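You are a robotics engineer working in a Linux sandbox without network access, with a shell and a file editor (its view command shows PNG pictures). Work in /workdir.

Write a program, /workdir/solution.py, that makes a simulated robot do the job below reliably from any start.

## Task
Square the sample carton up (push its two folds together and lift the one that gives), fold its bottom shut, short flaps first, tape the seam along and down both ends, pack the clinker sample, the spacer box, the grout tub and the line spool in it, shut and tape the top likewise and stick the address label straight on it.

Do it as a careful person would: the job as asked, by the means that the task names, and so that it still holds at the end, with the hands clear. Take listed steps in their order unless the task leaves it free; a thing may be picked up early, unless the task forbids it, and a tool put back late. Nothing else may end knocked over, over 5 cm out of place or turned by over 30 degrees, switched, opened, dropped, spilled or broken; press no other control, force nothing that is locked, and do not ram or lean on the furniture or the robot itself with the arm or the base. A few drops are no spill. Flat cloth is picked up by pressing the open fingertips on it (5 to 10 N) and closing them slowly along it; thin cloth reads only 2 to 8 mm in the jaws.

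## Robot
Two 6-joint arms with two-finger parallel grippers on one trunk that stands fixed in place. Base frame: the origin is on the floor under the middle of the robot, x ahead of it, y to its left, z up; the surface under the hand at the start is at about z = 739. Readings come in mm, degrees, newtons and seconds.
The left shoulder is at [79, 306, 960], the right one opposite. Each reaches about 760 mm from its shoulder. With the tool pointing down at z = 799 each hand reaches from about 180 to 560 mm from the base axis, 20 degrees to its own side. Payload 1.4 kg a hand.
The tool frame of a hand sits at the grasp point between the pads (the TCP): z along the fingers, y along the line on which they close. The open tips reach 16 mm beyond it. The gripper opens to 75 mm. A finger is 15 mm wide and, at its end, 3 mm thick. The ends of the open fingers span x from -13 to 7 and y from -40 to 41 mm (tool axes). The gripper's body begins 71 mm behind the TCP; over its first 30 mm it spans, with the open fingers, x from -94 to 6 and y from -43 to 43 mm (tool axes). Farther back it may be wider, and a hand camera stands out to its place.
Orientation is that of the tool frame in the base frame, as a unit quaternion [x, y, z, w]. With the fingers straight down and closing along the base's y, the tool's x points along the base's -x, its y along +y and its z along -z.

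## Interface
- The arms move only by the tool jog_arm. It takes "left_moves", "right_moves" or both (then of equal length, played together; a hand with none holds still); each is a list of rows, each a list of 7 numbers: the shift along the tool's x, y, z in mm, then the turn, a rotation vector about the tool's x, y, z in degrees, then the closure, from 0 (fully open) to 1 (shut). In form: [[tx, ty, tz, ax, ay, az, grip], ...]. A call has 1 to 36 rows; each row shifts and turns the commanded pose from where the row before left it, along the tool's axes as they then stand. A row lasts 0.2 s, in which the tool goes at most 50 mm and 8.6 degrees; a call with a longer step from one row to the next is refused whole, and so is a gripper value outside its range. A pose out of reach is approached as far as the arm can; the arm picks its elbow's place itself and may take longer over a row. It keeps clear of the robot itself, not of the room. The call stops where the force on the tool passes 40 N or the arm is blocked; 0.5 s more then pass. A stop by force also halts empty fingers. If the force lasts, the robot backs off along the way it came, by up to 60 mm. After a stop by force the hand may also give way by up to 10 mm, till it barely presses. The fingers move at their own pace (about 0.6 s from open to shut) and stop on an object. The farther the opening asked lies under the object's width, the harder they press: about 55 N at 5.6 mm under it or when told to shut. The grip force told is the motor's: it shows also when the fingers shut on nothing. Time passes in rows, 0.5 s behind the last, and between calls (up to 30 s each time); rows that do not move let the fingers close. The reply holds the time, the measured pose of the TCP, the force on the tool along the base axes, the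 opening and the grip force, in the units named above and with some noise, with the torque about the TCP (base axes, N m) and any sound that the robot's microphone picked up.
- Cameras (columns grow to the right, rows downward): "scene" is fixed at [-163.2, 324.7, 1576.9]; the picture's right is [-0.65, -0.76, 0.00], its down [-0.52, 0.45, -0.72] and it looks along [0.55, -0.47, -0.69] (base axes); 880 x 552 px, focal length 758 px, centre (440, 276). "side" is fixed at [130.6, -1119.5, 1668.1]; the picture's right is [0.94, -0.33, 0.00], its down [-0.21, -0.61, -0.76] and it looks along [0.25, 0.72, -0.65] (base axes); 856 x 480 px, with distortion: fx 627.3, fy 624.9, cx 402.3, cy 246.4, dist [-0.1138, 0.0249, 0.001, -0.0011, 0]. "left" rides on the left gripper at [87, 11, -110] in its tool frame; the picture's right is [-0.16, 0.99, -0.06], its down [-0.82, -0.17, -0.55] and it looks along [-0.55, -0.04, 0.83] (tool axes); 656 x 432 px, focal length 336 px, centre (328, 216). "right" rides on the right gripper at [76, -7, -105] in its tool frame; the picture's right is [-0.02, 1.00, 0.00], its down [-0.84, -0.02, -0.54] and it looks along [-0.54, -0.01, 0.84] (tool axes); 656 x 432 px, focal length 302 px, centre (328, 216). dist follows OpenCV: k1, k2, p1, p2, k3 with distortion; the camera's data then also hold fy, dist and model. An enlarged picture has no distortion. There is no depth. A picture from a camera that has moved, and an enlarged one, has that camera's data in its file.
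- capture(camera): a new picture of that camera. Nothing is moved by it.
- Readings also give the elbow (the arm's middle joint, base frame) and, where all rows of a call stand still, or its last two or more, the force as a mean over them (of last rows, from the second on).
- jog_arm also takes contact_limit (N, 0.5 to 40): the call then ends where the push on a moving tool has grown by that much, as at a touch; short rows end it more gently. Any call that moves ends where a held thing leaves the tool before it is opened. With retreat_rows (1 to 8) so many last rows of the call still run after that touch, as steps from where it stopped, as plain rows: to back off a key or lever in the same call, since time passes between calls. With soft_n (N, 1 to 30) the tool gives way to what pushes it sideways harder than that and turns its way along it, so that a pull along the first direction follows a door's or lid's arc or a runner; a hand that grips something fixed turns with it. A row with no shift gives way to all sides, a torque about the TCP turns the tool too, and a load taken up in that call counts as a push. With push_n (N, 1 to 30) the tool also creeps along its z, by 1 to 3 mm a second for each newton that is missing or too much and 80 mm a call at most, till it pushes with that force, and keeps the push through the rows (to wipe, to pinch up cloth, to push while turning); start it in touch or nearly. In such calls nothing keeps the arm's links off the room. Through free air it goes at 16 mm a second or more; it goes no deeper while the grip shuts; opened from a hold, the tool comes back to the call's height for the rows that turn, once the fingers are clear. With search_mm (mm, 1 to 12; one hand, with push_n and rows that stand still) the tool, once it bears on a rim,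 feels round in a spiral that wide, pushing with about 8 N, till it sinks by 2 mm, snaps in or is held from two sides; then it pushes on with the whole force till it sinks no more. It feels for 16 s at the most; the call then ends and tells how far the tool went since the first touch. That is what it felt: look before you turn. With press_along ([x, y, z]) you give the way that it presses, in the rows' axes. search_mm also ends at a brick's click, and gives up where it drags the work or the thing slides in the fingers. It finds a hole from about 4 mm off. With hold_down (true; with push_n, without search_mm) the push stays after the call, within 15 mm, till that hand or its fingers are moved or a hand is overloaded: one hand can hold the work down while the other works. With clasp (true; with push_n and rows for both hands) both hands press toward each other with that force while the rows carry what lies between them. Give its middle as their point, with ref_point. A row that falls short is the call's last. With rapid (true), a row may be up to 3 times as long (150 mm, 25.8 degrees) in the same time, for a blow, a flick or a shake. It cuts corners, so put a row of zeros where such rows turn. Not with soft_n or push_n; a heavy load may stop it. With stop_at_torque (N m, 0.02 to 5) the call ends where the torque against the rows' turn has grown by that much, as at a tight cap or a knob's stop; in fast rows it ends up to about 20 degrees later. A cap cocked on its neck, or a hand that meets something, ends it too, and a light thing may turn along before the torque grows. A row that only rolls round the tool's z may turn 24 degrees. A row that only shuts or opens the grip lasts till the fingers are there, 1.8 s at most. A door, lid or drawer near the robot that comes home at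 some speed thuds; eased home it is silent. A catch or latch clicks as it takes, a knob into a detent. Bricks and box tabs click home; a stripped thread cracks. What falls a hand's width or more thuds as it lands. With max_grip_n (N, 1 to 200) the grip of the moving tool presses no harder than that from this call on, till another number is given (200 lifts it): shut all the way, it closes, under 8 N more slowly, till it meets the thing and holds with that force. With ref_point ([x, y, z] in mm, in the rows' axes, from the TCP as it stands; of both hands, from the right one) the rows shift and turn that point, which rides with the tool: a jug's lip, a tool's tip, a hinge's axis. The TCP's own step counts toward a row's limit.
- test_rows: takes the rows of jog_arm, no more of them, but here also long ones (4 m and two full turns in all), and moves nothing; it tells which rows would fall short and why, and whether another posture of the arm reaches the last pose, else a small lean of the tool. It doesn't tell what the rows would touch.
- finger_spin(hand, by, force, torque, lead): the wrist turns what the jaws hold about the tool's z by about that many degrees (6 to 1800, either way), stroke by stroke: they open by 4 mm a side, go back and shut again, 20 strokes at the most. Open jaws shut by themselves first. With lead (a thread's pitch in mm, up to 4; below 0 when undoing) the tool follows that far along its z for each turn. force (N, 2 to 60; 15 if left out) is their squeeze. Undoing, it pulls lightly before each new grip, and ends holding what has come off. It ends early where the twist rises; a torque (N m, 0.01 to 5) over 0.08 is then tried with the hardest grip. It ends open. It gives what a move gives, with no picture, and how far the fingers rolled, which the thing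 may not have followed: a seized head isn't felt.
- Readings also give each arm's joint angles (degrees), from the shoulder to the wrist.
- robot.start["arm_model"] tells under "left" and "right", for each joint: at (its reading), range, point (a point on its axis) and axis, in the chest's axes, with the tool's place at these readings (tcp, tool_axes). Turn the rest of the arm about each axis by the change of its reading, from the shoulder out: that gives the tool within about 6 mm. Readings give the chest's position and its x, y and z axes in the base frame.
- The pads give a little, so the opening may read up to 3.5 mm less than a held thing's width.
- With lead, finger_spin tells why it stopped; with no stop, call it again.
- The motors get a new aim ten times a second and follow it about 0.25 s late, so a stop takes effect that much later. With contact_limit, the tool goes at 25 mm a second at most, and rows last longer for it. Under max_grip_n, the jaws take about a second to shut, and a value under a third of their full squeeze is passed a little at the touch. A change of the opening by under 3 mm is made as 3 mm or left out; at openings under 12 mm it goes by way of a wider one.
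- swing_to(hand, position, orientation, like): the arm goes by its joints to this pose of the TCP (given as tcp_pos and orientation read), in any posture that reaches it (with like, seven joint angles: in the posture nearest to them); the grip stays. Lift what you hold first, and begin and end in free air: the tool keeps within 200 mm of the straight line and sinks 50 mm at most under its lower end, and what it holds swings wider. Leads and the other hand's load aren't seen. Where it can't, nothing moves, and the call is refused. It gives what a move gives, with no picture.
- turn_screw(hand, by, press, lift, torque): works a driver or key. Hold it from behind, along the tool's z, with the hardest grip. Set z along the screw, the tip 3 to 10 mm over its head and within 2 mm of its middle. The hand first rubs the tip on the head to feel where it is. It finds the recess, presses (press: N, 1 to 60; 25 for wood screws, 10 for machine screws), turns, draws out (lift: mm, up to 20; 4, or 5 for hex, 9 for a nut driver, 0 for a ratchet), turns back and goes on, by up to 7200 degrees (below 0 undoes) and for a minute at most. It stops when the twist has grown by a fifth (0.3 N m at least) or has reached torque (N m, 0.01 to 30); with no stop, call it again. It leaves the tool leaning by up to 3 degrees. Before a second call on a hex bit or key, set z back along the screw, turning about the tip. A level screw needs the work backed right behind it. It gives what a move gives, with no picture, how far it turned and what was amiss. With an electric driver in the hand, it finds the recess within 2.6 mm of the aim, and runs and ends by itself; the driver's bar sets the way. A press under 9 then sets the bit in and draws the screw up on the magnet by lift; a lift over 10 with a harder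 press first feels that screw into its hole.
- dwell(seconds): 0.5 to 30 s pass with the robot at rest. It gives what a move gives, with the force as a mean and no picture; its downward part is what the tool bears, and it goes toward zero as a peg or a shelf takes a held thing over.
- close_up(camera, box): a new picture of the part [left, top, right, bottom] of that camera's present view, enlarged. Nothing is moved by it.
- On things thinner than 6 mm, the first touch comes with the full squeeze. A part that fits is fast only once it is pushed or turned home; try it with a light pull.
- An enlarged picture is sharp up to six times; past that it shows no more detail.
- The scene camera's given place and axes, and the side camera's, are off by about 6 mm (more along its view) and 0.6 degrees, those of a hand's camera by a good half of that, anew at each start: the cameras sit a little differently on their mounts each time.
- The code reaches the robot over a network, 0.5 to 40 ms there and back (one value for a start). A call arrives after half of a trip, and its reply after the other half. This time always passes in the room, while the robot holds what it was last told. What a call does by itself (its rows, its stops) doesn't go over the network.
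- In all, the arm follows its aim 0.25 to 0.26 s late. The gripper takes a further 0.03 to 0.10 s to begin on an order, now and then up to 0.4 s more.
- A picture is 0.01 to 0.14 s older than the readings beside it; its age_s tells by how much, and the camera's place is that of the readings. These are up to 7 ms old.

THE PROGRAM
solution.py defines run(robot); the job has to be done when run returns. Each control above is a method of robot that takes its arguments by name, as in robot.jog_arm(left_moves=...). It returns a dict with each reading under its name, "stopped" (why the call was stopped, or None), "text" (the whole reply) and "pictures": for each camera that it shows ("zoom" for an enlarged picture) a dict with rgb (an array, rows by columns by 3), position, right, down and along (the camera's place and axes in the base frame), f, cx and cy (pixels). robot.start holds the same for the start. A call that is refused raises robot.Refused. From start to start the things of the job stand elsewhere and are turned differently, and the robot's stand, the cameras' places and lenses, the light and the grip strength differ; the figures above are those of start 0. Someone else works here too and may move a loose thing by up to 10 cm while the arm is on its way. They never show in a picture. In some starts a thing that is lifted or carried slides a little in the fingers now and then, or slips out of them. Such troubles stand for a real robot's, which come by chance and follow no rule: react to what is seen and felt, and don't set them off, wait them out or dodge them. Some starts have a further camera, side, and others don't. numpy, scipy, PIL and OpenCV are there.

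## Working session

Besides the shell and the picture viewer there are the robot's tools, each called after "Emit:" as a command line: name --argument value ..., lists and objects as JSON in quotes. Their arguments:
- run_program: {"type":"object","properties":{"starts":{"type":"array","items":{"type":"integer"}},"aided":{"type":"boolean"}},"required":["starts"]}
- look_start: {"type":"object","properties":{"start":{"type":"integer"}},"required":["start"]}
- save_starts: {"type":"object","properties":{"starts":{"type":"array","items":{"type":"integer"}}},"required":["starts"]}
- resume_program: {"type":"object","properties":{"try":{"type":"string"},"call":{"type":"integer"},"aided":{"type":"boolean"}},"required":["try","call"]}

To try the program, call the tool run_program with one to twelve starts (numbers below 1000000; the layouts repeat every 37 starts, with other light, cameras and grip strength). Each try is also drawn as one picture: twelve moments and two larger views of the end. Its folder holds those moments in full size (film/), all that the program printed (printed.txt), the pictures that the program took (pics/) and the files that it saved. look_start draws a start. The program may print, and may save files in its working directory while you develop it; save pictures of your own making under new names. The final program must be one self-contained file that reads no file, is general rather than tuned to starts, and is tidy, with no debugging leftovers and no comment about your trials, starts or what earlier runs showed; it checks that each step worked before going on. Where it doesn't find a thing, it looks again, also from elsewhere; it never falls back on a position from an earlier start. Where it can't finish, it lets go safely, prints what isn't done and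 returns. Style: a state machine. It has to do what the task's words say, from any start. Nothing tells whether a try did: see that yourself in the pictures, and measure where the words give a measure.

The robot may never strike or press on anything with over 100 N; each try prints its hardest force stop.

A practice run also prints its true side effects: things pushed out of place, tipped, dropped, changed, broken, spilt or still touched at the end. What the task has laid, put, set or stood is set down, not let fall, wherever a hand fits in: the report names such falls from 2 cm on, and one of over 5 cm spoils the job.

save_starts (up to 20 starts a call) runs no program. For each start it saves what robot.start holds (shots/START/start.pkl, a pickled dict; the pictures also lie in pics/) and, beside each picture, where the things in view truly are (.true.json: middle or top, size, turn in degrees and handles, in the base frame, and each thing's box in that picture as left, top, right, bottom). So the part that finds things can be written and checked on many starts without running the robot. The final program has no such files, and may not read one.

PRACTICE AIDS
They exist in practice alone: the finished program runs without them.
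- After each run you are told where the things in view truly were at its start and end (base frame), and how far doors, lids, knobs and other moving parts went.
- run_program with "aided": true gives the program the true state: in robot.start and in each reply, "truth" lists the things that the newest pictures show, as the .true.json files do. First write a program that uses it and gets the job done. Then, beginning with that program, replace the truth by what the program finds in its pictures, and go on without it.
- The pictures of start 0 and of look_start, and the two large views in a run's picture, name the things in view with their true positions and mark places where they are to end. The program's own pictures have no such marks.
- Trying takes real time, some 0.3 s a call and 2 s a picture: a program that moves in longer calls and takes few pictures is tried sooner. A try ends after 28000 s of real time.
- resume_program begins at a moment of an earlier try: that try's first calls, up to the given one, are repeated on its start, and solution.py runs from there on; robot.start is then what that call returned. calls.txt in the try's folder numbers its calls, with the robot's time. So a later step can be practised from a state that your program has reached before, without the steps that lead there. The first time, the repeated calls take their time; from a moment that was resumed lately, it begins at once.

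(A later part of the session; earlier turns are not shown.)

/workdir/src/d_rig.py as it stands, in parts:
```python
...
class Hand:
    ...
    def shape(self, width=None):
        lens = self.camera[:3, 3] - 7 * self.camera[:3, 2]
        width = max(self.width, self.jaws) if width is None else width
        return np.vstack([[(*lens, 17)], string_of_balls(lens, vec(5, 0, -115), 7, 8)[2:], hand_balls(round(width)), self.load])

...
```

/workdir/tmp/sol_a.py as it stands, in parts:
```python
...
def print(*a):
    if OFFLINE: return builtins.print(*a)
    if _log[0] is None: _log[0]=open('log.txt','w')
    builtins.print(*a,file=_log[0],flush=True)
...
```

```bash
cd /workdir && cut -c1-200 runs/091_start15/log.txt | head -42; cat src/j_squaring.py
```

```text
1 SURVEY
  gauge (-13 0 0) 0.2 resid 1.7 W (470, -225, 33) ['scene', 'side']
140 CLEAR
  151 find tape gun (549 -534 48) q0.69 err (0 3 -1)
  181 find tape gun (516 -659 18) q0.72 err (2 3 0)
181 CLEAR
181 DRAW
  198 drawn (-6 -3 -4)(2 -4 1) d(0 -49 18)(1 0 0) W2 F 0 -0 -0 0 L(4 151 109)f(6 5 1)w0.0 R(6 -80 -5)f(7 2 -1)w0.0 
  209 find sample carton (507 -239 9) q0.57 err (0 -1 0)
  goal (505 -240 8)
209 CLEAR
209 SQUARE
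  creep -2.6
  creep -1.3
  creep 1.9
  creep -2.0
  creep 1.4
  creep 0.2
  272 span -2.7 d(44 24 2)(-3 0 0) W36 F 0 -0 0 0 L(-42 177 -6)f(-1 6 1)w0.0 R(49 -172 -7)f(4 -9 -3)w0.0 
  284 over d(-14 89 -3)(-6 0 0) W124 F ? -0 0 0 R(30 -97 -1)f(1 -1 0)w0.0 
  298 track (501 -171 4) W71 (0 0 0 0) q0.53 | true d(0 0 0)(0 0 0) W71 F 0 -0 0 0
  at square
  300 trouble d(0 0 0)(0 0 0) W71 F 0 -0 0 0 
Trouble in trying to square the carton up: the carton did not open
300 RECOVER
  316 track (500 -170 4) W71 (0 0 -1 0) q0.53 | true d(0 0 0)(0 0 0) W71 F 0 -0 0 0
316 CLEAR
  325 find spacer box (374 7 83) q0.66 err (1 0 0)
  349 find spacer box (346 20 1) q0.63 err (1 0 0)
352 CLEAR
352 DRAW
  at draw
  354 trouble d(0 0 0)(0 0 0) W71 F ? -0 0 0 
Trouble in trying to square the carton up: there is no room to draw the carton
354 RECOVER
  370 track (501 -170 4) W71 (0 0 -2 0) q0.53 | true d(0 -1 1)(0 0 0) W71 F 0 -0 0 0
370 CLEAR
370 DRAW
  at draw
  372 trouble d(0 -1 1)(0 0 0) W71 F 0 -0 0 0 
Trouble in trying to square the carton up: there is no room to draw the carton
372 RECOVER


# ---------------------------------------------------------------- squaring the carton up

OPENING = ((0, 2), (6, 2.8), (12, 3.7), (17, 4.5), (21, 6), (18, 9), (14, 14), (11, 22), (10, 32), (9, 44))  # newtons, degrees
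PUSHES = ((0, 1), (-2, 1.1), (2, 1.1), (-1, 1.2), (1, 1.2))  # how much higher and harder each attempt pushes
RISING = ((8, 57), (8, 70), (10, 82), (14, 92))


def foremost(way, axes):
    """From the middle of the shut fingers' end to its corner or edge that faces the other hand."""
    return np.clip(100 * way * axes[0], (-10, -3, 0), (10, 3, 0))


@functools.lru_cache(maxsize=None)
def pokes(way):
    """Tool axes in which nothing but that corner or edge meets a fold, the plainest first."""
    flanks = np.array([(x, y, -12) for x in (-23, 10) for y in (-5, 5)])
    options = [pointing(way * swing, way * lean, roll) @ rot(tilt * Y)
               for swing in (0, 25) for tilt in (0, -12, 12, -24, 24, -36, -48)
               for lean in ((35, 48, 22, 62) if way > 0 else (16,)) for roll in (-90, 90)]
    return [axes for axes in options if (way * (flanks - foremost(way, axes)) @ axes[0]).max() < -0.4]


def fingertip(hand, frame, point, axes, force=(0, 0, 0)):
    """That corner or edge on a point, or as low over it as the bench allows; all is given in a frame."""
    spot = foremost(hand.way, axes)
    lowest = axes[2] @ spot + np.abs(axes[2]) @ (10, 3, 0) - 0.7
    return touching(hand, apply(frame, np.maximum(point, (-math.inf, -math.inf, lowest))), frame[:3, :3] @ axes,
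                    frame[:3, :3] @ force, TIP + spot)


def fold_stop(hand, folds, axes, harder=1, start=2):
    """The left hand's legs in squaring: its tips stand against the left fold, at x = -110 of a frame."""
    def at(force=0, corner=2, x=0, up=0):
        push, on_bench = force * cos(0.88 * max(corner, start)), not up and axes[2] @ foremost(1, axes) > 1
        return fingertip(hand, folds, (x - 110, 0, up + 3), axes, (push, 0, -(3 + push / 5) * on_bench))

    return {"reach": [at(x=-7, up=80), at(x=-7, up=12), fingertip(hand, folds, (-117, 0, 0), axes, -3 * Z)],
            "aim": [at(up=1), at()],
            "open": [at(harder * force, corner) for force, corner in OPENING],
            "undo": [at(8, 22), at(8), at(), at(x=-8, up=8), at(x=-20, up=80)],
            "rise": [at(*stage) for stage in RISING],
            "leave": [at(x=-8, up=8), at(x=-20, up=80)]}


def fold_push(hand, folds, axes, harder=1, start=2):
    """The right hand's legs in squaring: its tips press into the crease of the right fold and lead it up and over."""
    def at(force=0, corner=start, out=0, up=0):
        corner = max(corner, start * (out <= 0))
        slope = min(0.88 * corner, 84)
        point = (110 + (160 + out) * cos(corner), 0, up + 3 + (160 + out) * sin(corner))
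        return fingertip(hand, folds, point, axes, -force * vec(cos(slope), 0, sin(slope)))

    return {"reach": [at(0, 2, 14, 70), at(0, 2, 14, 8), fingertip(hand, folds, (284, 0, 0), axes, -3 * Z)],
            "aim": [at(0, corner, 14) for corner in np.linspace(2, start, 1 + int(start // 8))],
            "creep": [at(out=19), at(out=6)],
            "open": [at(harder * force, corner, -2) for force, corner in OPENING],
            "undo": [at(8, 22), at(8), at(), at(out=14, up=8), at(out=14, up=70)],
            "rise": [at(*stage) for stage in RISING],
            "over": [at(12, 100), at(8, 110), at(5, 122), at(4, 136)],
            "leave": [at(2, 122), at(1, 108), at(0, 94), at(0, 90, 0, 40)]}


def dragging(hand, start, goal, spot, pitch):
    """A hand's legs in drawing the flat carton over the bench with the fingertips pressed on a spot of it."""
    def at(share, up=0, force=(0, 0, 0)):
        point = apply(blend(placed(*start), placed(*goal), share), (*spot, 10 + up))
        return touching(hand, point, pointing(hand.bearing(point), pitch), force, TIP + 10 * X)

    way = (at(1).tool - at(0).tool)[:3, 3]
    pull = 3 * way / max(norm(way), 25) - 7 * Z
    return {"reach": [at(0, 60), at(0), at(0, 0, -7 * Z)], "draw": [at(share, 0, pull) for share in (0, 0.5, 1)],
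            "leave": [at(1, 0, -4 * Z), at(1), at(1, 60)]}


class Squaring:
    """A plan for opening the flat carton at a place: each hand's axes, the room that they have and the space that all takes."""

    def __init__(self, rig, place, loose):
        self.rig, self.loose = rig, loose
        self.place, self.folds = place, placed(*place[:2], place[2] - 90) @ pose(-5 * X)
        self.ways, self.axes = {rig.left: fold_stop, rig.right: fold_push}, {}
        fixed = rig.obstacles("backdrop", CARTON, GUN, *LOADS)
        self.space = np.vstack([outline(self.carton(corner).blocks(), 30) for corner in (2, 135)])
        self.margin = block_clearance(self.space, rig.obstacles("bench", "backdrop", CARTON, GUN, *LOADS))
        for hand in rig.hands:
            if self.margin > -4:
                options = sorted(pokes(hand.way), key=lambda axes: -min(10, self.room_at_fold(hand, axes, fixed + loose)))
                self.axes[hand], margin = best_of(options, functools.partial(self.room, hand, fixed), 7)
                self.margin = min(self.margin, margin)
                self.space = np.vstack([self.space, hand.sweep(whole(self.legs(hand)), 0)])

    def allows_drawing(self, start):
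        """Whether the carton can be drawn here and may end a little off; the space grows to cover that."""
        nearby = [Squaring(self.rig, self.place + vec(*miss), self.loose) for miss in ((8, 8, -2), (8, -8, 2))]
        way = [outline(flat_carton(*place), 30) for place in np.linspace(start, self.place, 5)[1:]]
        self.space = np.vstack([self.space, *way, *(plan.space for plan in nearby)])
        room = min(block_clearance(np.vstack(way), self.rig.things[FEEDER]), *(plan.margin for plan in nearby))
        return room > 2 and bool(self.drawing(start, GUN, *LOADS))

    def drawing(self, start, *but):
        """Each hand's legs in drawing the carton here; one hand alone can shift it but not turn it."""
        blocks, (left, right) = self.rig.obstacles("backdrop", CARTON, *but), self.rig.hands
        teams = [{left: (80, 30), right: (-150, -210)}, {right: (-80, -110, -50)}]
        for team in teams[:1 + (abs(self.place[2] - start[2]) < 4)]:
            best = {hand: best_of((dragging(hand, start, self.place, (x, y), pitch)
                                   for pitch in (15, 30, 45, 58) for x in (0, -45, -105) for y in ys),
                                  lambda legs: hand.margin(whole(legs), blocks, 0), 8) for hand, ys in team.items()}
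            if all(margin > 2 for _, margin in best.values()):
                return {hand: legs for hand, (legs, _) in best.items()}
        return {}

    def carton(self, corner):
        return Carton(*self.folds[:2, 3], self.place[2], True, False, corner)

    def legs(self, hand, offset=(0, 0, 0), harder=1, start=2):
        return self.ways[hand](hand, self.folds @ pose(offset), self.axes[hand], harder, start)

    def room_at_fold(self, hand, axes, blocks):
        return hand.margin([fingertip(hand, self.folds, (87 - 203 * hand.way, 0, 6), axes)], blocks, 0)

    def room(self, hand, blocks, axes):
        margin = self.room_at_fold(hand, axes, blocks)
        if margin < -4:
            return margin
        legs = self.ways[hand](hand, self.folds, axes)
        body = hand.sweep(legs["rise"][-1:], 0)
        return min(hand.margin(whole(legs), blocks, 0), block_clearance(body[body[:, 3] > 8], self.carton(90).blocks()) + 7)
```

```bash
cd /workdir && grep -h ' over ' runs/09[01]*/log.txt -H | cut -c6-140; awk '$1>=268 && $1<=290' runs/091_start15/trace.txt | cut -c1-260; grep -hE ' track .*\(0 0 0 0\)' -m1 runs/091*/log.txt | cut -c1-60
```

```text
090_start0/log.txt:  272 over d(-24 57 -1)(0 0 0) W135 F ? -0 0 0 R(61 -56 0)f(9 -2 1)w0.0 
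090_start10/log.txt:  231 over d(-24 61 -6)(-2 0 0) W135 F ? -0 0 0 R(60 -56 -1)f(8 0 0)w0.0 
090_start11/log.txt:  313 over d(-23 88 -5)(3 0 0) W135 F ? -0 0 0 R(59 -85 8)f(9 -2 1)w0.0 
090_start2/log.txt:  279 over d(-24 61 0)(0 0 0) W135 F ? -0 0 0 R(62 -56 -1)f(8 -1 2)w0.0 
090_start7/log.txt:  237 over d(-24 58 0)(0 0 0) W135 F ? -0 0 0 R(58 -56 0)f(10 -2 -1)w0.0 
090_start9/log.txt:  713 over d(-24 57 -3)(-1 0 0) W135 F ? -0 0 0 R(62 -56 -1)f(9 -1 1)w0.0 
091_start11/log.txt:  382 over d(-24 56 -2)(-1 0 0) W135 F 0 -0 0 0 R(59 -55 -2)f(9 -2 1)w0.0 
091_start12/log.txt:  233 over d(-24 61 -7)(-2 0 0) W135 F ? -0 0 0 R(48 -68 5)f(5 -1 -1)w0.0 
091_start14/log.txt:  247 over d(-24 57 0)(0 0 0) W135 F ? -0 0 0 R(61 -56 -1)f(10 -2 1)w0.0 
091_start15/log.txt:  284 over d(-14 89 -3)(-6 0 0) W124 F ? -0 0 0 R(30 -97 -1)f(1 -1 0)w0.0 
091_start16/log.txt:  322 over d(-24 54 -1)(-1 0 0) W135 F ? -0 0 0 R(61 -55 -2)f(8 -2 0)w0.0 
091_start17/log.txt:  271 over d(-24 67 0)(0 0 0) W135 F ? -0 0 0 R(44 -71 1)f(2 -2 1)w0.0 
091_start18/log.txt:  272 over d(-24 57 0)(0 0 0) W135 F ? -0 0 0 R(57 -56 1)f(6 -2 2)w0.0 
091_start19/log.txt:  272 over d(-24 64 2)(0 0 0) W135 F ? -0 0 0 R(42 -73 -1)f(1 -2 1)w0.0 
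091_start2/log.txt:  269 over d(-23 57 -2)(0 0 0) W135 F ? -0 0 0 R(62 -57 0)f(8 -1 2)w0.0 
091_start20/log.txt:  323 over d(-25 59 1)(-1 0 0) W135 F ? -0 0 0 R(59 -56 -4)f(10 -2 0)w0.0 
091_start21/log.txt:  266 over d(-24 57 2)(0 0 0) W135 F ? -0 0 0 R(60 -55 -5)f(10 -2 2)w0.0 
091_start7/log.txt:  317 over d(-24 56 0)(0 0 0) W135 F ? -0 0 0 R(58 -55 -2)f(10 -2 0)w0.0 
268 <genexpr><square L(3 199 -13)e(4 -1 -7)f(0 8 -1)w0.0 R(66 -162 6)e(-19 2 14)f(2 -11 -1)w0.0 d(31 17 3)(-3 0 0) W25 F 0 -0 0 0  | (48 56 94 -28 116 63)(51 55 92 -35 109 65) (-30 51 68 40 58 -25)(-26 52 70 48 51 -22)
270 <genexpr><square L(1 200 -13)e(3 -1 -6)f(-1 6 0)w0.0 R(93 -148 5)e(-17 -3 12)f(4 -9 -2)w0.0 d(44 24 2)(-3 0 0) W36 F 0 -0 0 0  | (48 56 94 -28 116 63)(50 55 93 -33 110 65) (-28 46 71 41 60 -23)(-25 47 73 47 54 -21)
273 <genexpr><square L(0 202 -13)e(2 1 -6)f(1 4 0)w0.0 R(156 -41 -1)e(-5 -15 7)f(16 -5 3)w0.0 d(78 79 -1)(-3 0 -1) W84 F 0 -0 0 0  | (48 56 94 -27 116 63)(49 56 94 -29 114 64) (-15 28 88 33 66 -10)(-13 32 92 40 67 -10)
275 <genexpr><square L(-2 136 -6)e(-3 1 0)f(-2 -2 -2)w0.0 d(0 -6 -1)(-3 0 0) W83 F 0 -0 ? 0  | (47 42 100 -18 114 62)(47 41 100 -18 113 62)
277 <genexpr><travel L(107 661 124)e(1 0 0)f(1 0 -2)w0.0 d(-1 -5 -2)(-2 0 0) W83 F ? -0 0 0  | (-23 1 110 64 91 -3)(-23 0 110 65 91 -3)
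279 <genexpr><travel L(112 666 139)e(2 0 1)f(1 0 -1)w0.0 d(-1 -5 -2)(-2 0 0) W83 F ? -0 0 0  | (-25 0 110 68 91 -5)(-25 -1 110 67 91 -5)
282 <genexpr><square R(16 -7 6)e(-18 -6 14)f(1 -1 0)w0.0 d(-14 89 -3)(-6 0 0) W124 F ? -0 0 0  | (0 25 107 15 73 4)(1 25 107 15 72 4)
285 <genexpr><square R(123 -116 -9)e(-1 -1 -1)f(-1 0 -2)w0.0 d(-4 37 -2)(-5 0 0) W71 F ? -0 0 0  | (-15 27 80 42 63 -10)(-15 27 80 42 63 -10)
287 <genexpr><travel L(221 274 179)e(1 -3 0)f(-2 2 0)w74.8 d(-4 37 -2)(-5 0 0) W71 F 0 -0 0 0  | (52 -11 105 38 90 3)(52 -12 105 38 90 3)
290 <genexpr><travel R(224 -69 160)e(1 -2 0)f(2 -1 -1)w75.1 d(-4 37 -2)(-5 0 0) W71 F 0 -0 0 0  | (-13 -4 90 71 68 -40)(-13 -5 91 71 68 -40)
  396 track (449 -319 -21) W88 (0 0 0 0) q0.47 | true d(-1 0
  247 track (453 -232 -11) W88 (0 0 0 0) q0.50 | true d(-1 1
  261 track (437 -259 10) W88 (0 0 0 0) q0.55 | true d(0 0 0
  298 track (501 -171 4) W71 (0 0 0 0) q0.53 | true d(0 0 0)
  336 track (489 -217 -2) W88 (0 0 0 0) q0.51 | true d(-1 -1
  285 track (483 -97 -25) W88 (0 0 0 0) q0.40 | true d(-1 0 
  286 track (508 -234 -29) W88 (0 0 0 0) q0.46 | true d(-1 0
  286 track (498 -169 -42) W88 (0 0 0 0) q0.47 | true d(-1 0
  283 track (448 -214 24) W89 (0 0 0 0) q0.46 | true d(0 -1 
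  337 track (463 -315 -1) W88 (0 0 0 0) q0.53 | true d(-1 1 
  280 track (500 -113 9) W88 (0 0 0 0) q0.53 | true d(-1 -1 
  331 track (435 -202 5) W88 (0 0 0 0) q0.50 | true d(0 0 -1
```

```bash
cd /workdir && sed -n 3,22p runs/091_start7/log.txt | cut -c1-170; awk '$1>=150 && $1<=200' runs/091_start7/trace.txt | cut -d'|' -f1 | cut -c1-100; echo; grep -B4 -A8 'did not get' runs/091_start11/log.txt | cut -c1-150;  awk '$1>=190 && $1<=215' runs/091_start11/trace.txt | cut -c1-200
```

```text
140 CLEAR
  149 find clinker sample (416 -13 24) q0.50 err (0 1 0)
  at clear>park>bring>put
  170 trouble d(0 0 0)(0 0 0) W2 F 0 ? 0 ? 
Trouble in trying to square the carton up: something is in the way of the clinker sample
170 RECOVER
  at recover>let_go>break_off>put
  189 trouble  
Trouble in trying to square the carton up: something is in the way of the clinker sample
189 RECOVER
  224 track (437 -204 5) W2 (2 0 -1 3) q0.57 | true d(0 -1 1)(0 0 0) W2 F 0 -0 0 0
  233 find sample carton (437 -205 5) q0.56 err (0 0 0)
233 CLEAR
233 SQUARE
  243 find clinker sample (427 -1 22) q0.57 err (1 1 0)
  252 find sample carton (437 -206 5) q0.55 err (0 0 0)
252 CLEAR
252 SQUARE
  creep -1.6
  creep -1.6
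150 <genexpr><take R(56 279 -7)e(0 0 0)f(1 0 0)w74.9 d(0 0 0)(0 0 0) W2 F 0 ? 0 0  
152 <genexpr><take R(11 279 -8)e(0 0 0)f(0 -1 0)w74.9 d(0 0 0)(0 0 0) W2 F 0 ? 0 0  
154 <genexpr><grip R(11 279 -7)e(0 0 0)f(0 0 0)w52.2 d(0 0 0)(0 0 0) W2 F 0 ? 0 0  
156 <genexpr><take R(79 277 -8)e(-2 -2 0)f(-5 0 0)w52.2 d(0 0 0)(0 0 0) W2 F 0 ? 0 0  
158 <genexpr><travel R(87 301 -77)e(6 2 -2)f(-2 -2 2)w52.2 d(0 0 0)(0 0 0) W2 F 0 ? 0 ?  
161 <genexpr><put R(51 306 -81)e(20 6 -6)f(4 -1 3)w50.6 d(0 0 0)(0 0 0) W2 F 0 ? 0 ?  
163 <genexpr><settle R(50 306 -80)e(19 6 -5)f(5 -1 4)w50.6 d(0 0 0)(0 0 0) W2 F 0 ? 0 ?  
165 <genexpr><settle R(51 306 -81)e(19 6 -6)f(6 -1 5)w50.6 d(0 0 0)(0 0 0) W2 F 0 ? 0 ?  
167 <genexpr><put R(48 307 -81)e(37 7 -6)f(15 -4 11)w50.6 d(0 0 0)(0 0 0) W2 F 0 ? 0 ?  
171 <genexpr><back_off R(54 308 -81)e(5 1 0)f(-1 -1 0)w50.6 d(0 0 0)(0 0 0) W2 F 0 ? 0 ?  
173 <genexpr><back_off R(106 308 -36)e(-2 -1 0)f(-3 1 -1)w50.6 d(0 0 0)(0 0 0) W2 F 0 ? 0 ?  
175 <genexpr><back_off L(186 698 123)e(0 0 0)f(0 -1 0)w0.0 d(0 0 0)(0 0 0) W2 F 0 ? 0 ?  
177 <genexpr><travel R(84 279 -7)e(-1 0 1)f(-3 3 -2)w50.6 d(0 0 0)(0 0 0) W2 F 0 ? 0 0  
180 <genexpr><put R(54 284 -17)e(18 4 -9)f(4 0 2)w50.6 d(0 0 0)(0 0 0) W2 F 0 ? 0 ?  
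182 <genexpr><settle R(54 284 -19)e(18 5 -11)f(4 -1 1)w50.6 d(0 0 0)(0 0 0) W2 F 0 ? 0 ?  
184 <genexpr><settle R(52 285 -19)e(16 6 -11)f(6 -2 2)w50.6 d(0 0 0)(0 0 0) W2 F 0 ? 0 ?  
186 <genexpr><put R(43 292 -32)e(27 13 -23)f(5 0 -1)w50.6 d(0 0 0)(0 0 0) W2 F 0 ? 0 ?  
190 <genexpr><back_off R(45 291 -34)e(2 -1 -2)f(-2 0 1)w50.6 d(0 0 0)(0 0 0) W2 F 0 ? 0 ?  
192 <genexpr><back_off R(97 268 10)e(-2 -1 0)f(-4 1 -1)w50.6 d(0 0 0)(0 0 0) W2 F 0 ? 0 0  
194 <genexpr><back_off L(186 698 123)e(0 0 0)f(1 0 0)w0.0 d(0 0 0)(0 0 0) W2 F 0 ? 0 0  
196 <genexpr><travel R(83 276 -7)e(-3 -3 0)f(-2 -1 2)w50.6 d(0 0 0)(0 0 0) W2 F 0 ? 0 0  
199 <genexpr><put R(38 280 -9)e(3 1 -1)f(-1 0 1)w50.6 d(0 0 0)(0 0 0) W2 F 0 ? 0 0  

180 CLEAR
  191 find spacer box (496 -110 58) q0.54 err (0 0 1)
  at clear>park>bring>take
  209 trouble d(0 0 -1)(0 0 0) W2 F 0 ? 0 0 
Trouble in trying to square the carton up: the right hand did not get the spacer box
209 RECOVER
  227 track (480 -326 -25) W2 (2 1 -1 3) q0.55 | true d(-1 0 1)(0 0 0) W2 F 0 -0 0 0
  236 find sample carton (480 -325 -25) q0.51 err (0 0 0)
236 CLEAR
  245 find spacer box (403 -82 59) q0.57 err (0 0 2)
  254 find spacer box (403 -82 58) q0.56 err (0 0 1)
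  282 find spacer box (588 20 60) q0.57 err (1 -1 0)
287 CLEAR
192 <genexpr><take R(61 295 76)e(1 0 2)f(0 0 0)w75.0 d(0 0 -1)(0 0 0) W2 F 0 ? 0 0  | (19 30 114 -4 69 -34)(19 31 114 -4 69 -34)
194 <genexpr><settle R(56 293 76)e(-4 -1 2)f(0 0 0)w75.0 d(0 0 -1)(0 0 0) W2 F 0 ? 0 0  | (19 30 114 -4 69 -34)(19 31 114 -4 69 -34)
196 <genexpr><settle R(58 295 75)e(-2 0 1)f(0 -1 0)w75.0 d(0 0 -1)(0 0 0) W2 F 0 ? 0 0  | (19 30 114 -4 69 -34)(19 31 113 -5 69 -34)
198 <genexpr><take R(14 294 76)e(-1 -1 2)f(2 -1 1)w75.0 d(0 0 -1)(0 0 0) W2 F 0 ? 0 0  | (19 37 116 -13 69 -34)(19 38 116 -13 69 -34)
200 <genexpr><settle R(14 294 74)e(-1 -1 0)f(-2 1 -1)w75.0 d(0 0 -1)(0 0 0) W2 F 0 ? 0 0  | (19 37 115 -13 70 -34)(19 38 115 -13 70 -34)
202 <genexpr><grip R(14 295 75)e(-1 0 1)f(0 0 0)w0.0 d(0 0 -1)(0 0 0) W2 F 0 ? 0 0  | (19 37 116 -13 70 -34)(19 38 115 -13 70 -34)
204 <genexpr><grip R(14 295 75)e(-1 0 1)f(0 0 0)w72.8 d(0 0 -1)(0 0 0) W2 F 0 ? 0 0  | (19 37 116 -13 70 -34)(19 38 115 -13 70 -34)
206 <genexpr><take R(85 294 73)e(0 -1 -1)f(-1 0 1)w72.8 d(0 0 -1)(0 0 0) W2 F 0 ? 0 0  | (19 27 112 0 70 -34)(19 27 112 1 69 -34)
210 <genexpr><back_off R(85 293 72)e(0 -1 -1)f(0 1 0)w72.8 d(0 0 -1)(0 0 0) W2 F 0 ? 0 0  | (19 27 112 1 70 -34)(19 26 112 0 70 -34)
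212 <genexpr><back_off R(146 252 86)e(-1 0 0)f(-1 -1 1)w72.8 d(0 0 -1)(0 0 0) W2 F 0 -0 0 0  | (16 13 115 12 67 -37)(16 13 115 13 67 -37)
214 <genexpr><back_off L(188 643 508)e(0 1 0)f(1 1 -1)w66.0 d(0 0 -1)(0 0 0) W2 F 0 -0 0 0  | (-26 0 110 71 88 -2)(-26 0 110 72 88 -2)
```

```bash
cd /workdir && ls runs/091_start7/pics | grep -v json | sed -n 26,44p | tr '\n' ' '; sed -n '155,168p' runs/091_start7/calls.txt | cut -c1-160; python3 - <<'E'
import json,glob
for f in sorted(glob.glob('/workdir/runs/091_start7/pics/*.true.json'))[:0]: print(f)
E
```

```text
1043_zoom.png 1057_right.png 1058_zoom.png 1059_zoom.png 108_right.png 1093_right.png 1094_left.png 1095_right.png 1096_zoom.png 1097_zoom.png 1104_right.png 1105_zoom.png 1106_zoom.png 1139_right.png 1140_left.png 1141_right.png 1142_zoom.png 1143_zoom.png 115_right.png 155 197.6 s test_rows
156 199.7 s jog_arm
157 201.0 s test_rows
158 204.7 s jog_arm
159 205.5 s swing_to
160 205.5 s test_rows
161 207.4 s jog_arm
162 207.4 s test_rows
163 208.3 s jog_arm
164 208.4 s test_rows
165 209.3 s jog_arm
166 209.4 s test_rows
167 210.9 s jog_arm
168 210.9 s close_up
```

View /workdir/runs/091_start7/p01_trouble.png

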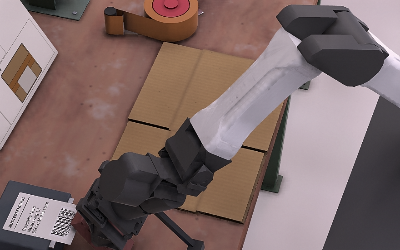

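```bash
cd /workdir && ls runs/091_start7/pics | grep -E '^(1[4-9][0-9]|2[0-2][0-9])_' | tr '\n' ' '; ls runs/091_start7/film; python3 - <<'E'
import cv2,numpy as np
p='/workdir/runs/091_start7/pics/'
import glob
F=[f for n in (167,168,169,186,187,188,189) for f in glob.glob(p+'%d_*.png'%n)]
ims=[cv2.resize(cv2.imread(f),(480,290)) for f in F[:4]]
cv2.imwrite('/workdir/tmp/m.jpg',np.vstack([np.hstack(ims[:2]),np.hstack(ims[2:4])])); print(F)
E
```

```text
142_right.json 142_right.png 149_right.json 149_right.png 150_zoom.json 150_zoom.png 151_zoom.json 151_zoom.png 152_zoom.json 152_zoom.png 153_zoom.json 153_zoom.png 154_zoom.json 154_zoom.png 155_zoom.json 155_zoom.png 156_left.json 156_left.png 158_right.json 158_right.png 159_zoom.json 159_zoom.png 160_zoom.json 160_zoom.png 168_right.json 168_right.png 169_zoom.json 169_zoom.png 170_zoom.json 170_zoom.png 192_zoom.json 192_zoom.png 193_zoom.json 193_zoom.png 212_zoom.json 212_zoom.png 213_zoom.json 213_zoom.png 00_0s.png
01_110s.png
02_264s.png
03_544s.png
04_726s.png
05_849s.png
06_1038s.png
07_1323s.png
08_1369s.png
09_1489s.png
10_1493s.png
11_1773s.pngTraceback (most recent call last):
  File "<stdin>", line 6, in <module>
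    return _nx.concatenate(arrs, 1, dtype=dtype, casting=casting)
           ~~~~~~~~~~~~~~~^^^^^^^^^^^^^^^^^^^^^^^^^^^^^^^^^^^^^^^
ValueError: need at least one array to concatenate
```

View /workdir/tmp/m.jpg

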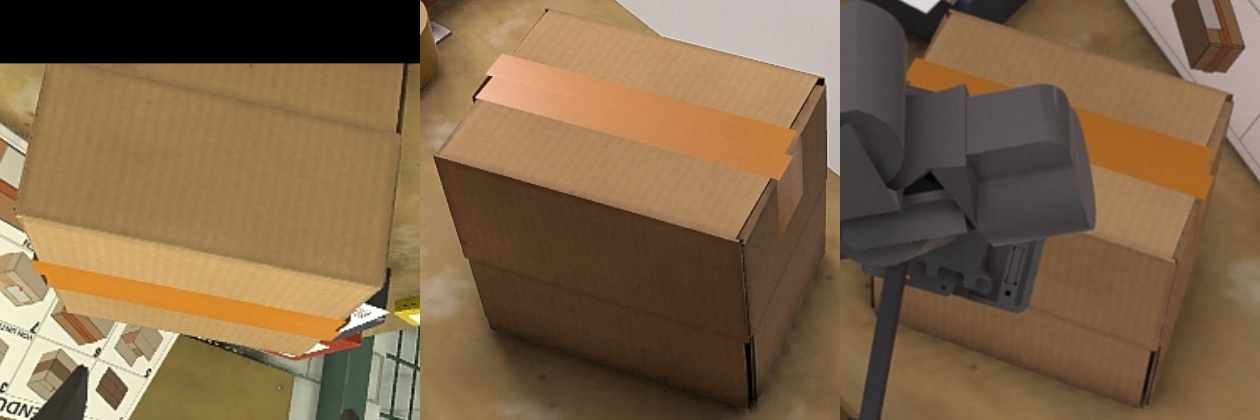

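```bash
cd /workdir && ls runs/091_start7/pics | grep png | sort -n | sed -n 34,52p | tr '\n' ' '; python3 - <<'E'
import cv2,numpy as np
p='/workdir/runs/091_start7/pics/'
ims=[cv2.imread(p+f+'.png') for f in ('193_zoom','212_zoom','213_zoom')]
cv2.imwrite('/workdir/tmp/m.jpg',np.hstack([cv2.resize(i,(int(330*i.shape[1]/i.shape[0]),330)) for i in ims]))
E
```

```text
160_zoom.png 168_right.png 169_zoom.png 170_zoom.png 192_zoom.png 193_zoom.png 212_zoom.png 213_zoom.png 247_left.png 248_right.png 249_zoom.png 250_zoom.png 258_right.png 259_zoom.png 260_zoom.png 267_left.png 268_right.png 269_zoom.png 270_zoom.png 
```

View /workdir/tmp/m.jpg

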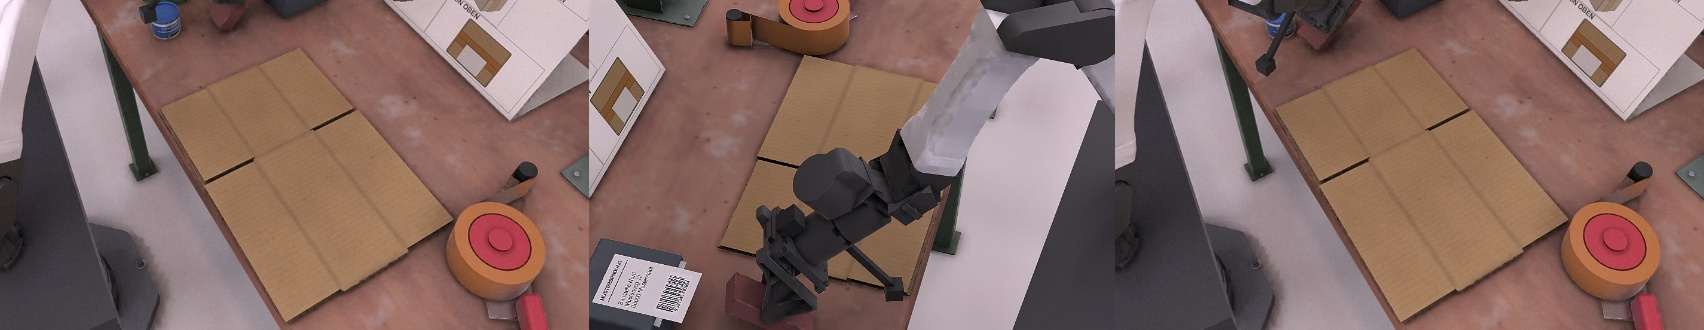

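```bash
cd /workdir && grep -n -B3 -A1 'put spacer' runs/091_start20/log.txt | cut -c1-130; n=$(grep 'find spacer' runs/091_start20/log.txt | tail -1 | awk '{print $1}'); awk -v n=$n '$1>=n && $1<=n+36' runs/091_start20/trace.txt | cut -d'|' -f1 | cut -c1-100; echo; awk '$1>=980 && $1<=992' runs/091_start2/trace.txt | cut -c1-170; grep -E '^ +(9[6-9][0-9]|10[0-4][0-9]) ' runs/091_start2/log.txt | cut -c1-120
```

```text
103-  1132 find spacer box (453 58 26) q0.58 err (-1 1 0)
104-  1160 find spacer box (435 20 30) q0.58 err (0 0 0)
105-  1174 find spacer box (436 18 30) q0.62 err (2 -2 0)
106:  put spacer box m2 (42 -8 -32) yaw 0
107-  1210 track (483 -201 35) W91 (-2 -2 -6 -8) q0.51 | true d(0 1 -2)(0 0 0) W91 F -1 -1 -6 -8
1175 <genexpr><take R(91 204 -4)e(-2 -2 -5)f(2 0 0)w67.7 d(0 0 -3)(0 0 0) W91 F -1 ? ? -8  
1177 <genexpr><settle R(93 206 0)e(0 0 -1)f(0 0 0)w67.7 d(0 0 -3)(0 0 0) W91 F -1 ? ? -8  
1179 <genexpr><take R(92 206 -44)e(-1 0 0)f(0 1 0)w67.7 d(0 0 -3)(0 0 0) W91 F -1 ? ? -8  
1181 <genexpr><grip R(91 206 -47)e(-2 0 -3)f(1 0 0)w47.0 d(0 0 -3)(0 0 0) W91 F -1 ? ? -8  
1183 <genexpr><take R(93 206 26)e(0 0 0)f(-2 0 0)w47.0 d(0 0 -2)(0 0 0) W91 F -1 ? -6 -8  
1185 <genexpr><travel R(26 -8 167)e(-2 2 -1)f(-4 3 -3)w47.0 d(0 0 -2)(0 0 0) W91 F -1 -1 -6 -8  
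1188 <genexpr><put R(42 -12 90)e(1 0 2)f(3 -2 1)w47.0 d(0 0 -2)(0 0 0) W91 F -1 -1 -6 -8  
1190 <genexpr><settle R(41 -12 86)e(0 0 -2)f(0 0 -1)w47.0 d(0 0 -2)(0 0 0) W91 F -1 -1 -6 -8  
1192 <genexpr><put R(39 -12 16)e(-2 1 0)f(0 0 0)w47.0 d(0 0 -3)(0 0 0) W91 F ? -1 ? -8  
1194 <genexpr><settle R(41 -11 13)e(0 1 -2)f(-3 1 -1)w47.0 d(0 0 -3)(0 0 0) W91 F ? -1 ? -8  
1196 <genexpr><settle R(40 -12 14)e(0 1 -2)f(-1 0 0)w47.0 d(0 0 -3)(0 0 0) W91 F ? -1 ? -8  
1198 <genexpr><put R(41 -11 -20)e(0 1 12)f(-2 0 6)w47.0 d(0 0 -3)(0 0 0) W91 F ? -1 ? -8  
1200 <genexpr><put R(41 -11 -20)e(0 1 12)f(-4 1 8)w47.0 d(0 0 -3)(0 0 0) W91 F ? -1 ? -8  
1202 <genexpr><grip R(45 -12 -18)e(4 0 14)f(-3 0 6)w57.6 d(2 0 -3)(0 0 0) W91 F ? -1 ? -8  
1204 <genexpr><put R(29 -7 168)e(1 3 0)f(-1 1 -1)w58.1 d(1 0 -2)(0 0 0) W91 F -1 -1 -6 -8  

980 <genexpr><put R(41 -7 13)e(0 0 0)f(2 -1 -1)w44.0 d(1 0 -2)(0 0 1) W92 F ? 0 ? -8  | (18 36 97 33 92 -105)(18 36 98 32 92 -105)
982 <genexpr><put R(41 -7 -35)e(0 0 1)f(-1 -1 1)w44.0 d(1 0 -2)(0 0 1) W92 F ? 0 ? -8  | (18 41 100 24 92 -105)(18 41 101 24 92 -105)
984 <genexpr><put R(44 -8 -34)e(3 -1 1)f(-1 -1 -1)w44.0 d(1 0 -2)(0 0 1) W92 F ? 0 ? -8  | (18 41 101 23 92 -105)(18 42 101 24 92 -105)
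986 <genexpr><grip R(44 -7 -34)e(3 0 1)f(0 0 0)w55.1 d(3 1 -2)(0 0 -1) W92 F ? 0 ? -7  | (18 41 101 23 92 -105)(18 42 101 24 92 -105)
988 <genexpr><put R(28 -3 163)e(0 0 -2)f(0 0 -2)w55.1 d(3 1 -2)(0 0 -1) W92 F -0 0 -8 -7  | (18 24 79 62 92 -105)(18 24 78 63 92 -105)
  964 find spacer box (344 21 1) q0.60 err (0 0 1)
  994 track (469 -219 32) W90 (-1 0 -7 -8) q0.49 | true d(0 -1 -2)(0 0 0) W92 F -0 0 -8 -7
  1019 pressed d(-4 1 -2)(0 0 2) W92 F ? 120 -8 -7 R(-26 -41 20)f(0 0 4)w34.4 
  1033 track (465 -220 34) W88 (-2 70 -7 -7) q0.53 | true d(0 1 -2)(0 0 0) W92 F -0 66 -8 -7
```

```bash
cd /workdir && grep -H -E 'left the tool|in the way of|did not get the [^f]' runs/0[6-9]*/log.txt | cut -c6-150; grep -h '  slip ' runs/09[01]*/log.txt | awk '{printf "%s%s %s %s %s %s %s | ",$4," "$5,$6,$7,$8,$9,$10}'; echo; ls runs | grep -cE '^0(8[4-9]|9)'
```

```text
083_start13/log.txt:something is in the way of the clinker sample
083_start14/log.txt:something is in the way of the clinker sample
085_start0/log.txt:Trouble in trying to shut and tape the bottom: stopped in row 3 (right hand): the held thing left the tool; the commanded pose
085_start1/log.txt:Trouble in trying to pack the spacer box: stopped in row 5 (right hand): the held thing left the tool; the commanded pose is n
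085_start1/log.txt:Trouble in trying to pack the spacer box: the right hand did not get the spacer box
085_start1/log.txt:Trouble in trying to pack the spacer box: the right hand did not get the spacer box
085_start1/log.txt:Trouble in trying to pack the spacer box: the right hand did not get the spacer box
085_start1/log.txt:Trouble in trying to pack the spacer box: the right hand did not get the spacer box
085_start2/log.txt:Trouble in trying to pack the spacer box: the right hand did not get the spacer box
085_start2/log.txt:Trouble in trying to pack the spacer box: the right hand did not get the spacer box
085_start3/log.txt:Trouble in trying to pack the grout tub: the right hand did not get the grout tub
085_start5/log.txt:Trouble in trying to pack the line spool: stopped in row 5 (right hand): the held thing left the tool; the commanded pose is n
085_start5/log.txt:Trouble in trying to pack the line spool: stopped in row 4 (right hand): the held thing left the tool; the commanded pose is n
085_start5/log.txt:Trouble in trying to pack the line spool: the right hand did not get the line spool
085_start5/log.txt:Trouble in trying to pack the line spool: the right hand did not get the line spool
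087_start0/log.txt:Trouble in trying to shut and tape the bottom: something is in the way of the tape gun
087_start1/log.txt:Trouble in trying to shut and tape the bottom: stopped in row 6 (right hand): the held thing left the tool; the commanded pose
087_start1/log.txt:Trouble in trying to shut and tape the bottom: stopped in row 9 (right hand): the held thing left the tool; the commanded pose
087_start7/log.txt:Trouble in trying to pack the spacer box: something is in the way of the spacer box
089_start7/log.txt:Trouble in trying to shut and tape the bottom: the right hand did not get the tape gun
089_start7/log.txt:Trouble in trying to shut and tape the bottom: the right hand did not get the tape gun
089_start8/log.txt:Trouble in trying to pack the grout tub: stopped in row 7 (right hand): the held thing left the tool; the commanded pose is no
089_start8/log.txt:Trouble in trying to pack the grout tub: something is in the way of the grout tub
090_start11/log.txt:Trouble in trying to shut and tape the bottom: stopped in row 3 (right hand): the held thing left the tool; the commanded pos
090_start9/log.txt:Trouble in trying to pack the grout tub: the right hand did not get the grout tub
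091_start11/log.txt:Trouble in trying to square the carton up: the right hand did not get the spacer box
091_start7/log.txt:Trouble in trying to square the carton up: something is in the way of the clinker sample
091_start7/log.txt:Trouble in trying to square the carton up: something is in the way of the clinker sample
(-2 -1 5 0 0 0) q0.55 | (-2 0 7 0 0 0) q0.51 | (-4 0 -1 0 3 0) q0.47 | (-1 0 -1 0 0 0) q0.47 | (-4 -1 1 0 0 0) q0.49 | (-3 0 1 0 0 0) q0.56 | (-3 -1 2 0 -1 0) q0.59 | (-2 0 3 0 0 0) q0.53 | (-3 0 3 0 0 0) q0.55 | (-4 0 7 0 0 0) q0.56 | (-1 0 2 0 0 0) q0.50 | (-1 -1 1 0 0 0) q0.51 | (-4 -1 7 0 0 0) q0.51 | (-2 0 1 0 -1 0) q0.53 | (-3 0 2 0 -1 0) q0.64 | (-3 0 2 0 -1 0) q0.65 | (-1 0 1 0 0 0) q0.49 | (-1 -1 1 0 0 0) q0.47 | (-2 -1 -4 0 -4 0) q0.52 | (-3 0 1 0 -1 0) q0.61 | (-1 1 3 0 0 0) q0.60 | (-1 0 2 0 0 0) q0.56 | (-3 0 4 0 2 0) q0.53 | (-2 0 1 0 1 0) q0.54 | (-1 0 0 0 0 0) q0.62 | (-4 0 4 0 -1 0) q0.60 | (-2 0 2 0 0 0) q0.49 | (-4 0 4 0 0 0) q0.50 | (-2 -1 3 -1 0 -1) q0.55 | (-1 0 1 0 0 -1) q0.53 | 
45
```

```bash
cd /workdir && for r in 085_start5 089_start8 087_start1; do echo "== $r"; grep -E 'find (line|grout|tape)|Trouble|put |slip' runs/$r/log.txt | sed 's/Trouble in trying to/!/' | cut -c1-100 | head -16; done; n=$(grep -B1 'left the tool' runs/089_start8/log.txt | head -1 | awk '{print $1}'); awk -v n=$n '$1>=n-12 && $1<=n+3' runs/089_start8/trace.txt | cut -d'|' -f1 | cut -c1-70; for n in $(grep -B1 'left the tool' runs/085_start5/log.txt | grep trouble | awk '{print $1}'); do awk -v n=$n '$1>=n-8 && $1<=n+1' runs/085_start5/trace.txt | cut -d'|' -f1 | cut -c1-70; done; for n in $(grep -B1 'left the tool' runs/087_start1/log.txt | grep trouble | awk '{print $1}'); do awk -v n=$n '$1>=n-8 && $1<=n+1' runs/087_start1/trace.txt | cut -d'|' -f1 |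 cut -c1-70; done
```

```text
== 085_start5
  311 find tape gun (520 -564 5) q0.61 err (2 3 0)
  342 find tape gun (492 -566 25) q0.55 err (0 3 0)
  504 find tape gun (492 -567 25) q0.67 err (0 2 0)
  slip tape gun (-3 0 5 0 0 0) q0.52 true centre (-34 -9 34)(-128 -27 34)
  714 find grout tub (343 241 0) q0.49 err (0 0 0)
  put grout tub m8 (-17 -74 -28) yaw -11
  766 find line spool (467 160 0) q0.60 err (1 0 0)
  793 find line spool (345 -9 0) q0.65 err (1 0 0)
  806 find line spool (345 -10 0) q0.65 err (1 0 0)
! pack the line spool: stopped in row 5 (right hand): the held thing left the tool; the commanded po
  864 find line spool (351 -8 0) q0.58 err (-1 1 0)
  873 find line spool (353 -9 0) q0.65 err (1 0 0)
! pack the line spool: stopped in row 4 (right hand): the held thing left the tool; the commanded po
  931 find line spool (357 -2 0) q0.61 err (-1 0 0)
  938 find line spool (357 -2 0) q0.59 err (-1 0 0)
! pack the line spool: the right hand did not get the line spool
== 089_start8
  151 find grout tub (421 4 0) q0.52 err (0 -1 0)
  181 find grout tub (404 82 0) q0.45 err (1 1 0)
  535 find tape gun (536 -596 18) q0.67 err (1 2 -1)
  slip tape gun (-1 0 1 0 -1 0) q0.48 true centre (-36 -10 30)(-129 -28 30)
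! shut and tape the bottom: the tape does not lie along the seam and down both ends
  684 find tape gun (538 -597 17) q0.73 err (1 2 0)
  slip tape gun (-2 0 2 0 6 0) q0.49 true centre (-34 -9 25)(-127 -27 37)
! shut and tape the bottom: the right hand cannot reach [ 632. -469.  332.]
  784 find tape gun (544 -604 13) q0.70 err (1 2 0)
  794 find tape gun (544 -604 13) q0.66 err (1 2 0)
  slip tape gun (-2 0 2 0 -1 0) q0.49 true centre (-35 -9 32)(-129 -28 32)
! shut and tape the bottom: the tape does not lie along the seam and down both ends
  929 find tape gun (545 -607 13) q0.62 err (1 2 0)
  955 find tape gun (514 -605 23) q0.58 err (1 0 -1)
  990 find tape gun (514 -605 23) q0.68 err (0 0 -1)
  slip tape gun (-1 0 3 0 0 0) q0.50 true centre (-35 -9 31)(-129 -27 32)
== 087_start1
  150 find tape gun (596 -396 0) q0.55 err (2 3 -1)
  176 find tape gun (613 -474 0) q0.55 err (2 4 0)
  328 find tape gun (614 -474 0) q0.57 err (3 4 0)
  354 find tape gun (554 -505 40) q0.55 err (1 3 -1)
  552 find tape gun (553 -506 40) q0.61 err (1 2 -1)
! shut and tape the bottom: stopped in row 6 (right hand): the held thing left the tool; the command
  577 find tape gun (550 -504 44) q0.63 err (0 3 0)
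  674 find tape gun (550 -505 44) q0.67 err (0 3 0)
! shut and tape the bottom: stopped in row 9 (right hand): the held thing left the tool; the command
  695 find tape gun (559 -525 42) q0.66 err (0 4 0)
  796 find tape gun (558 -524 42) q0.50 err (-1 4 0)
  slip tape gun (-1 0 3 0 3 0) q0.57 true centre (-36 -10 29)(-130 -27 35)
  1095 find grout tub (475 236 0) q0.51 err (0 0 0)
  put grout tub m10 (-14 -71 -26) yaw -85
  1136 find line spool (356 321 0) q0.60 err (-1 -1 0)
  1160 find line spool (360 20 0) q0.61 err (-1 0 0)
1235 <genexpr><take R(106 304 13)e(0 1 1)f(1 0 0)w68.8 d(0 -5 -2)(0 0 
1237 <genexpr><take R(106 304 -33)e(0 1 0)f(-2 0 0)w68.8 d(0 -5 -2)(0 
1239 <genexpr><grip R(105 305 -37)e(-1 1 -4)f(1 0 0)w49.2 d(0 -5 -2)(0
1241 <genexpr><take R(106 305 29)e(0 1 -8)f(-1 -1 0)w28.8 d(0 -5 -2)(0
1245 <genexpr><back_off R(107 306 31)e(1 2 3)f(5 0 -1)w20.4 d(0 -5 -2)
1247 <genexpr><back_off L(155 643 139)e(0 1 0)f(0 1 0)w74.8 d(0 -5 -2)
817 <genexpr><settle R(11 234 -38)e(-1 -1 -2)f(1 0 0)w71.8 d(0 -2 -2)(
819 <genexpr><grip R(12 234 -37)e(0 -1 -1)f(0 0 1)w57.8 d(0 -2 -2)(0 0
821 <genexpr><take R(12 233 4)e(0 -2 -30)f(2 2 -1)w36.7 d(0 -2 -2)(0 0
825 <genexpr><back_off R(12 234 5)e(0 0 1)f(0 0 0)w24.8 d(0 -2 -2)(0 0
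878 <genexpr><settle R(19 234 -35)e(0 -1 1)f(-1 -1 0)w72.1 d(1 -1 -2)(
880 <genexpr><grip R(21 235 -35)e(1 0 1)f(0 0 1)w59.1 d(1 -1 -2)(0 0 0
882 <genexpr><take R(21 237 -2)e(1 2 -36)f(-1 -1 -1)w44.6 d(1 -1 -2)(0
886 <genexpr><back_off R(22 235 -1)e(1 -1 2)f(0 0 -1)w32.7 d(1 -1 -2)(
563 <genexpr><settle R(-195 -333 -122)e(-1 1 -3)f(1 -1 0)w39.1 d(0 1 2
565 <genexpr><grip R(-195 -332 -122)e(-1 1 -3)f(1 -2 0)w21.8 d(0 1 2)(
567 <genexpr><take R(-186 -338 -58)e(7 -4 -9)f(1 0 0)w0.0 d(0 -2 2)(0 
571 <genexpr><back_off R(-173 -341 -39)e(12 -3 19)f(-1 0 0)w0.0 d(0 -2
681 <genexpr><settle R(-185 -341 -120)e(0 0 -2)f(0 1 0)w38.6 d(-1 0 2)
683 <genexpr><grip R(-185 -340 -120)e(0 1 -1)f(-1 0 4)w22.3 d(-1 0 2)(
685 <genexpr><take R(-173 -349 -30)e(10 -7 18)f(0 1 -1)w0.0 d(0 -2 2)(
689 <genexpr><back_off R(-159 -353 -7)e(13 -4 23)f(0 -2 0)w0.0 d(0 -2 
```

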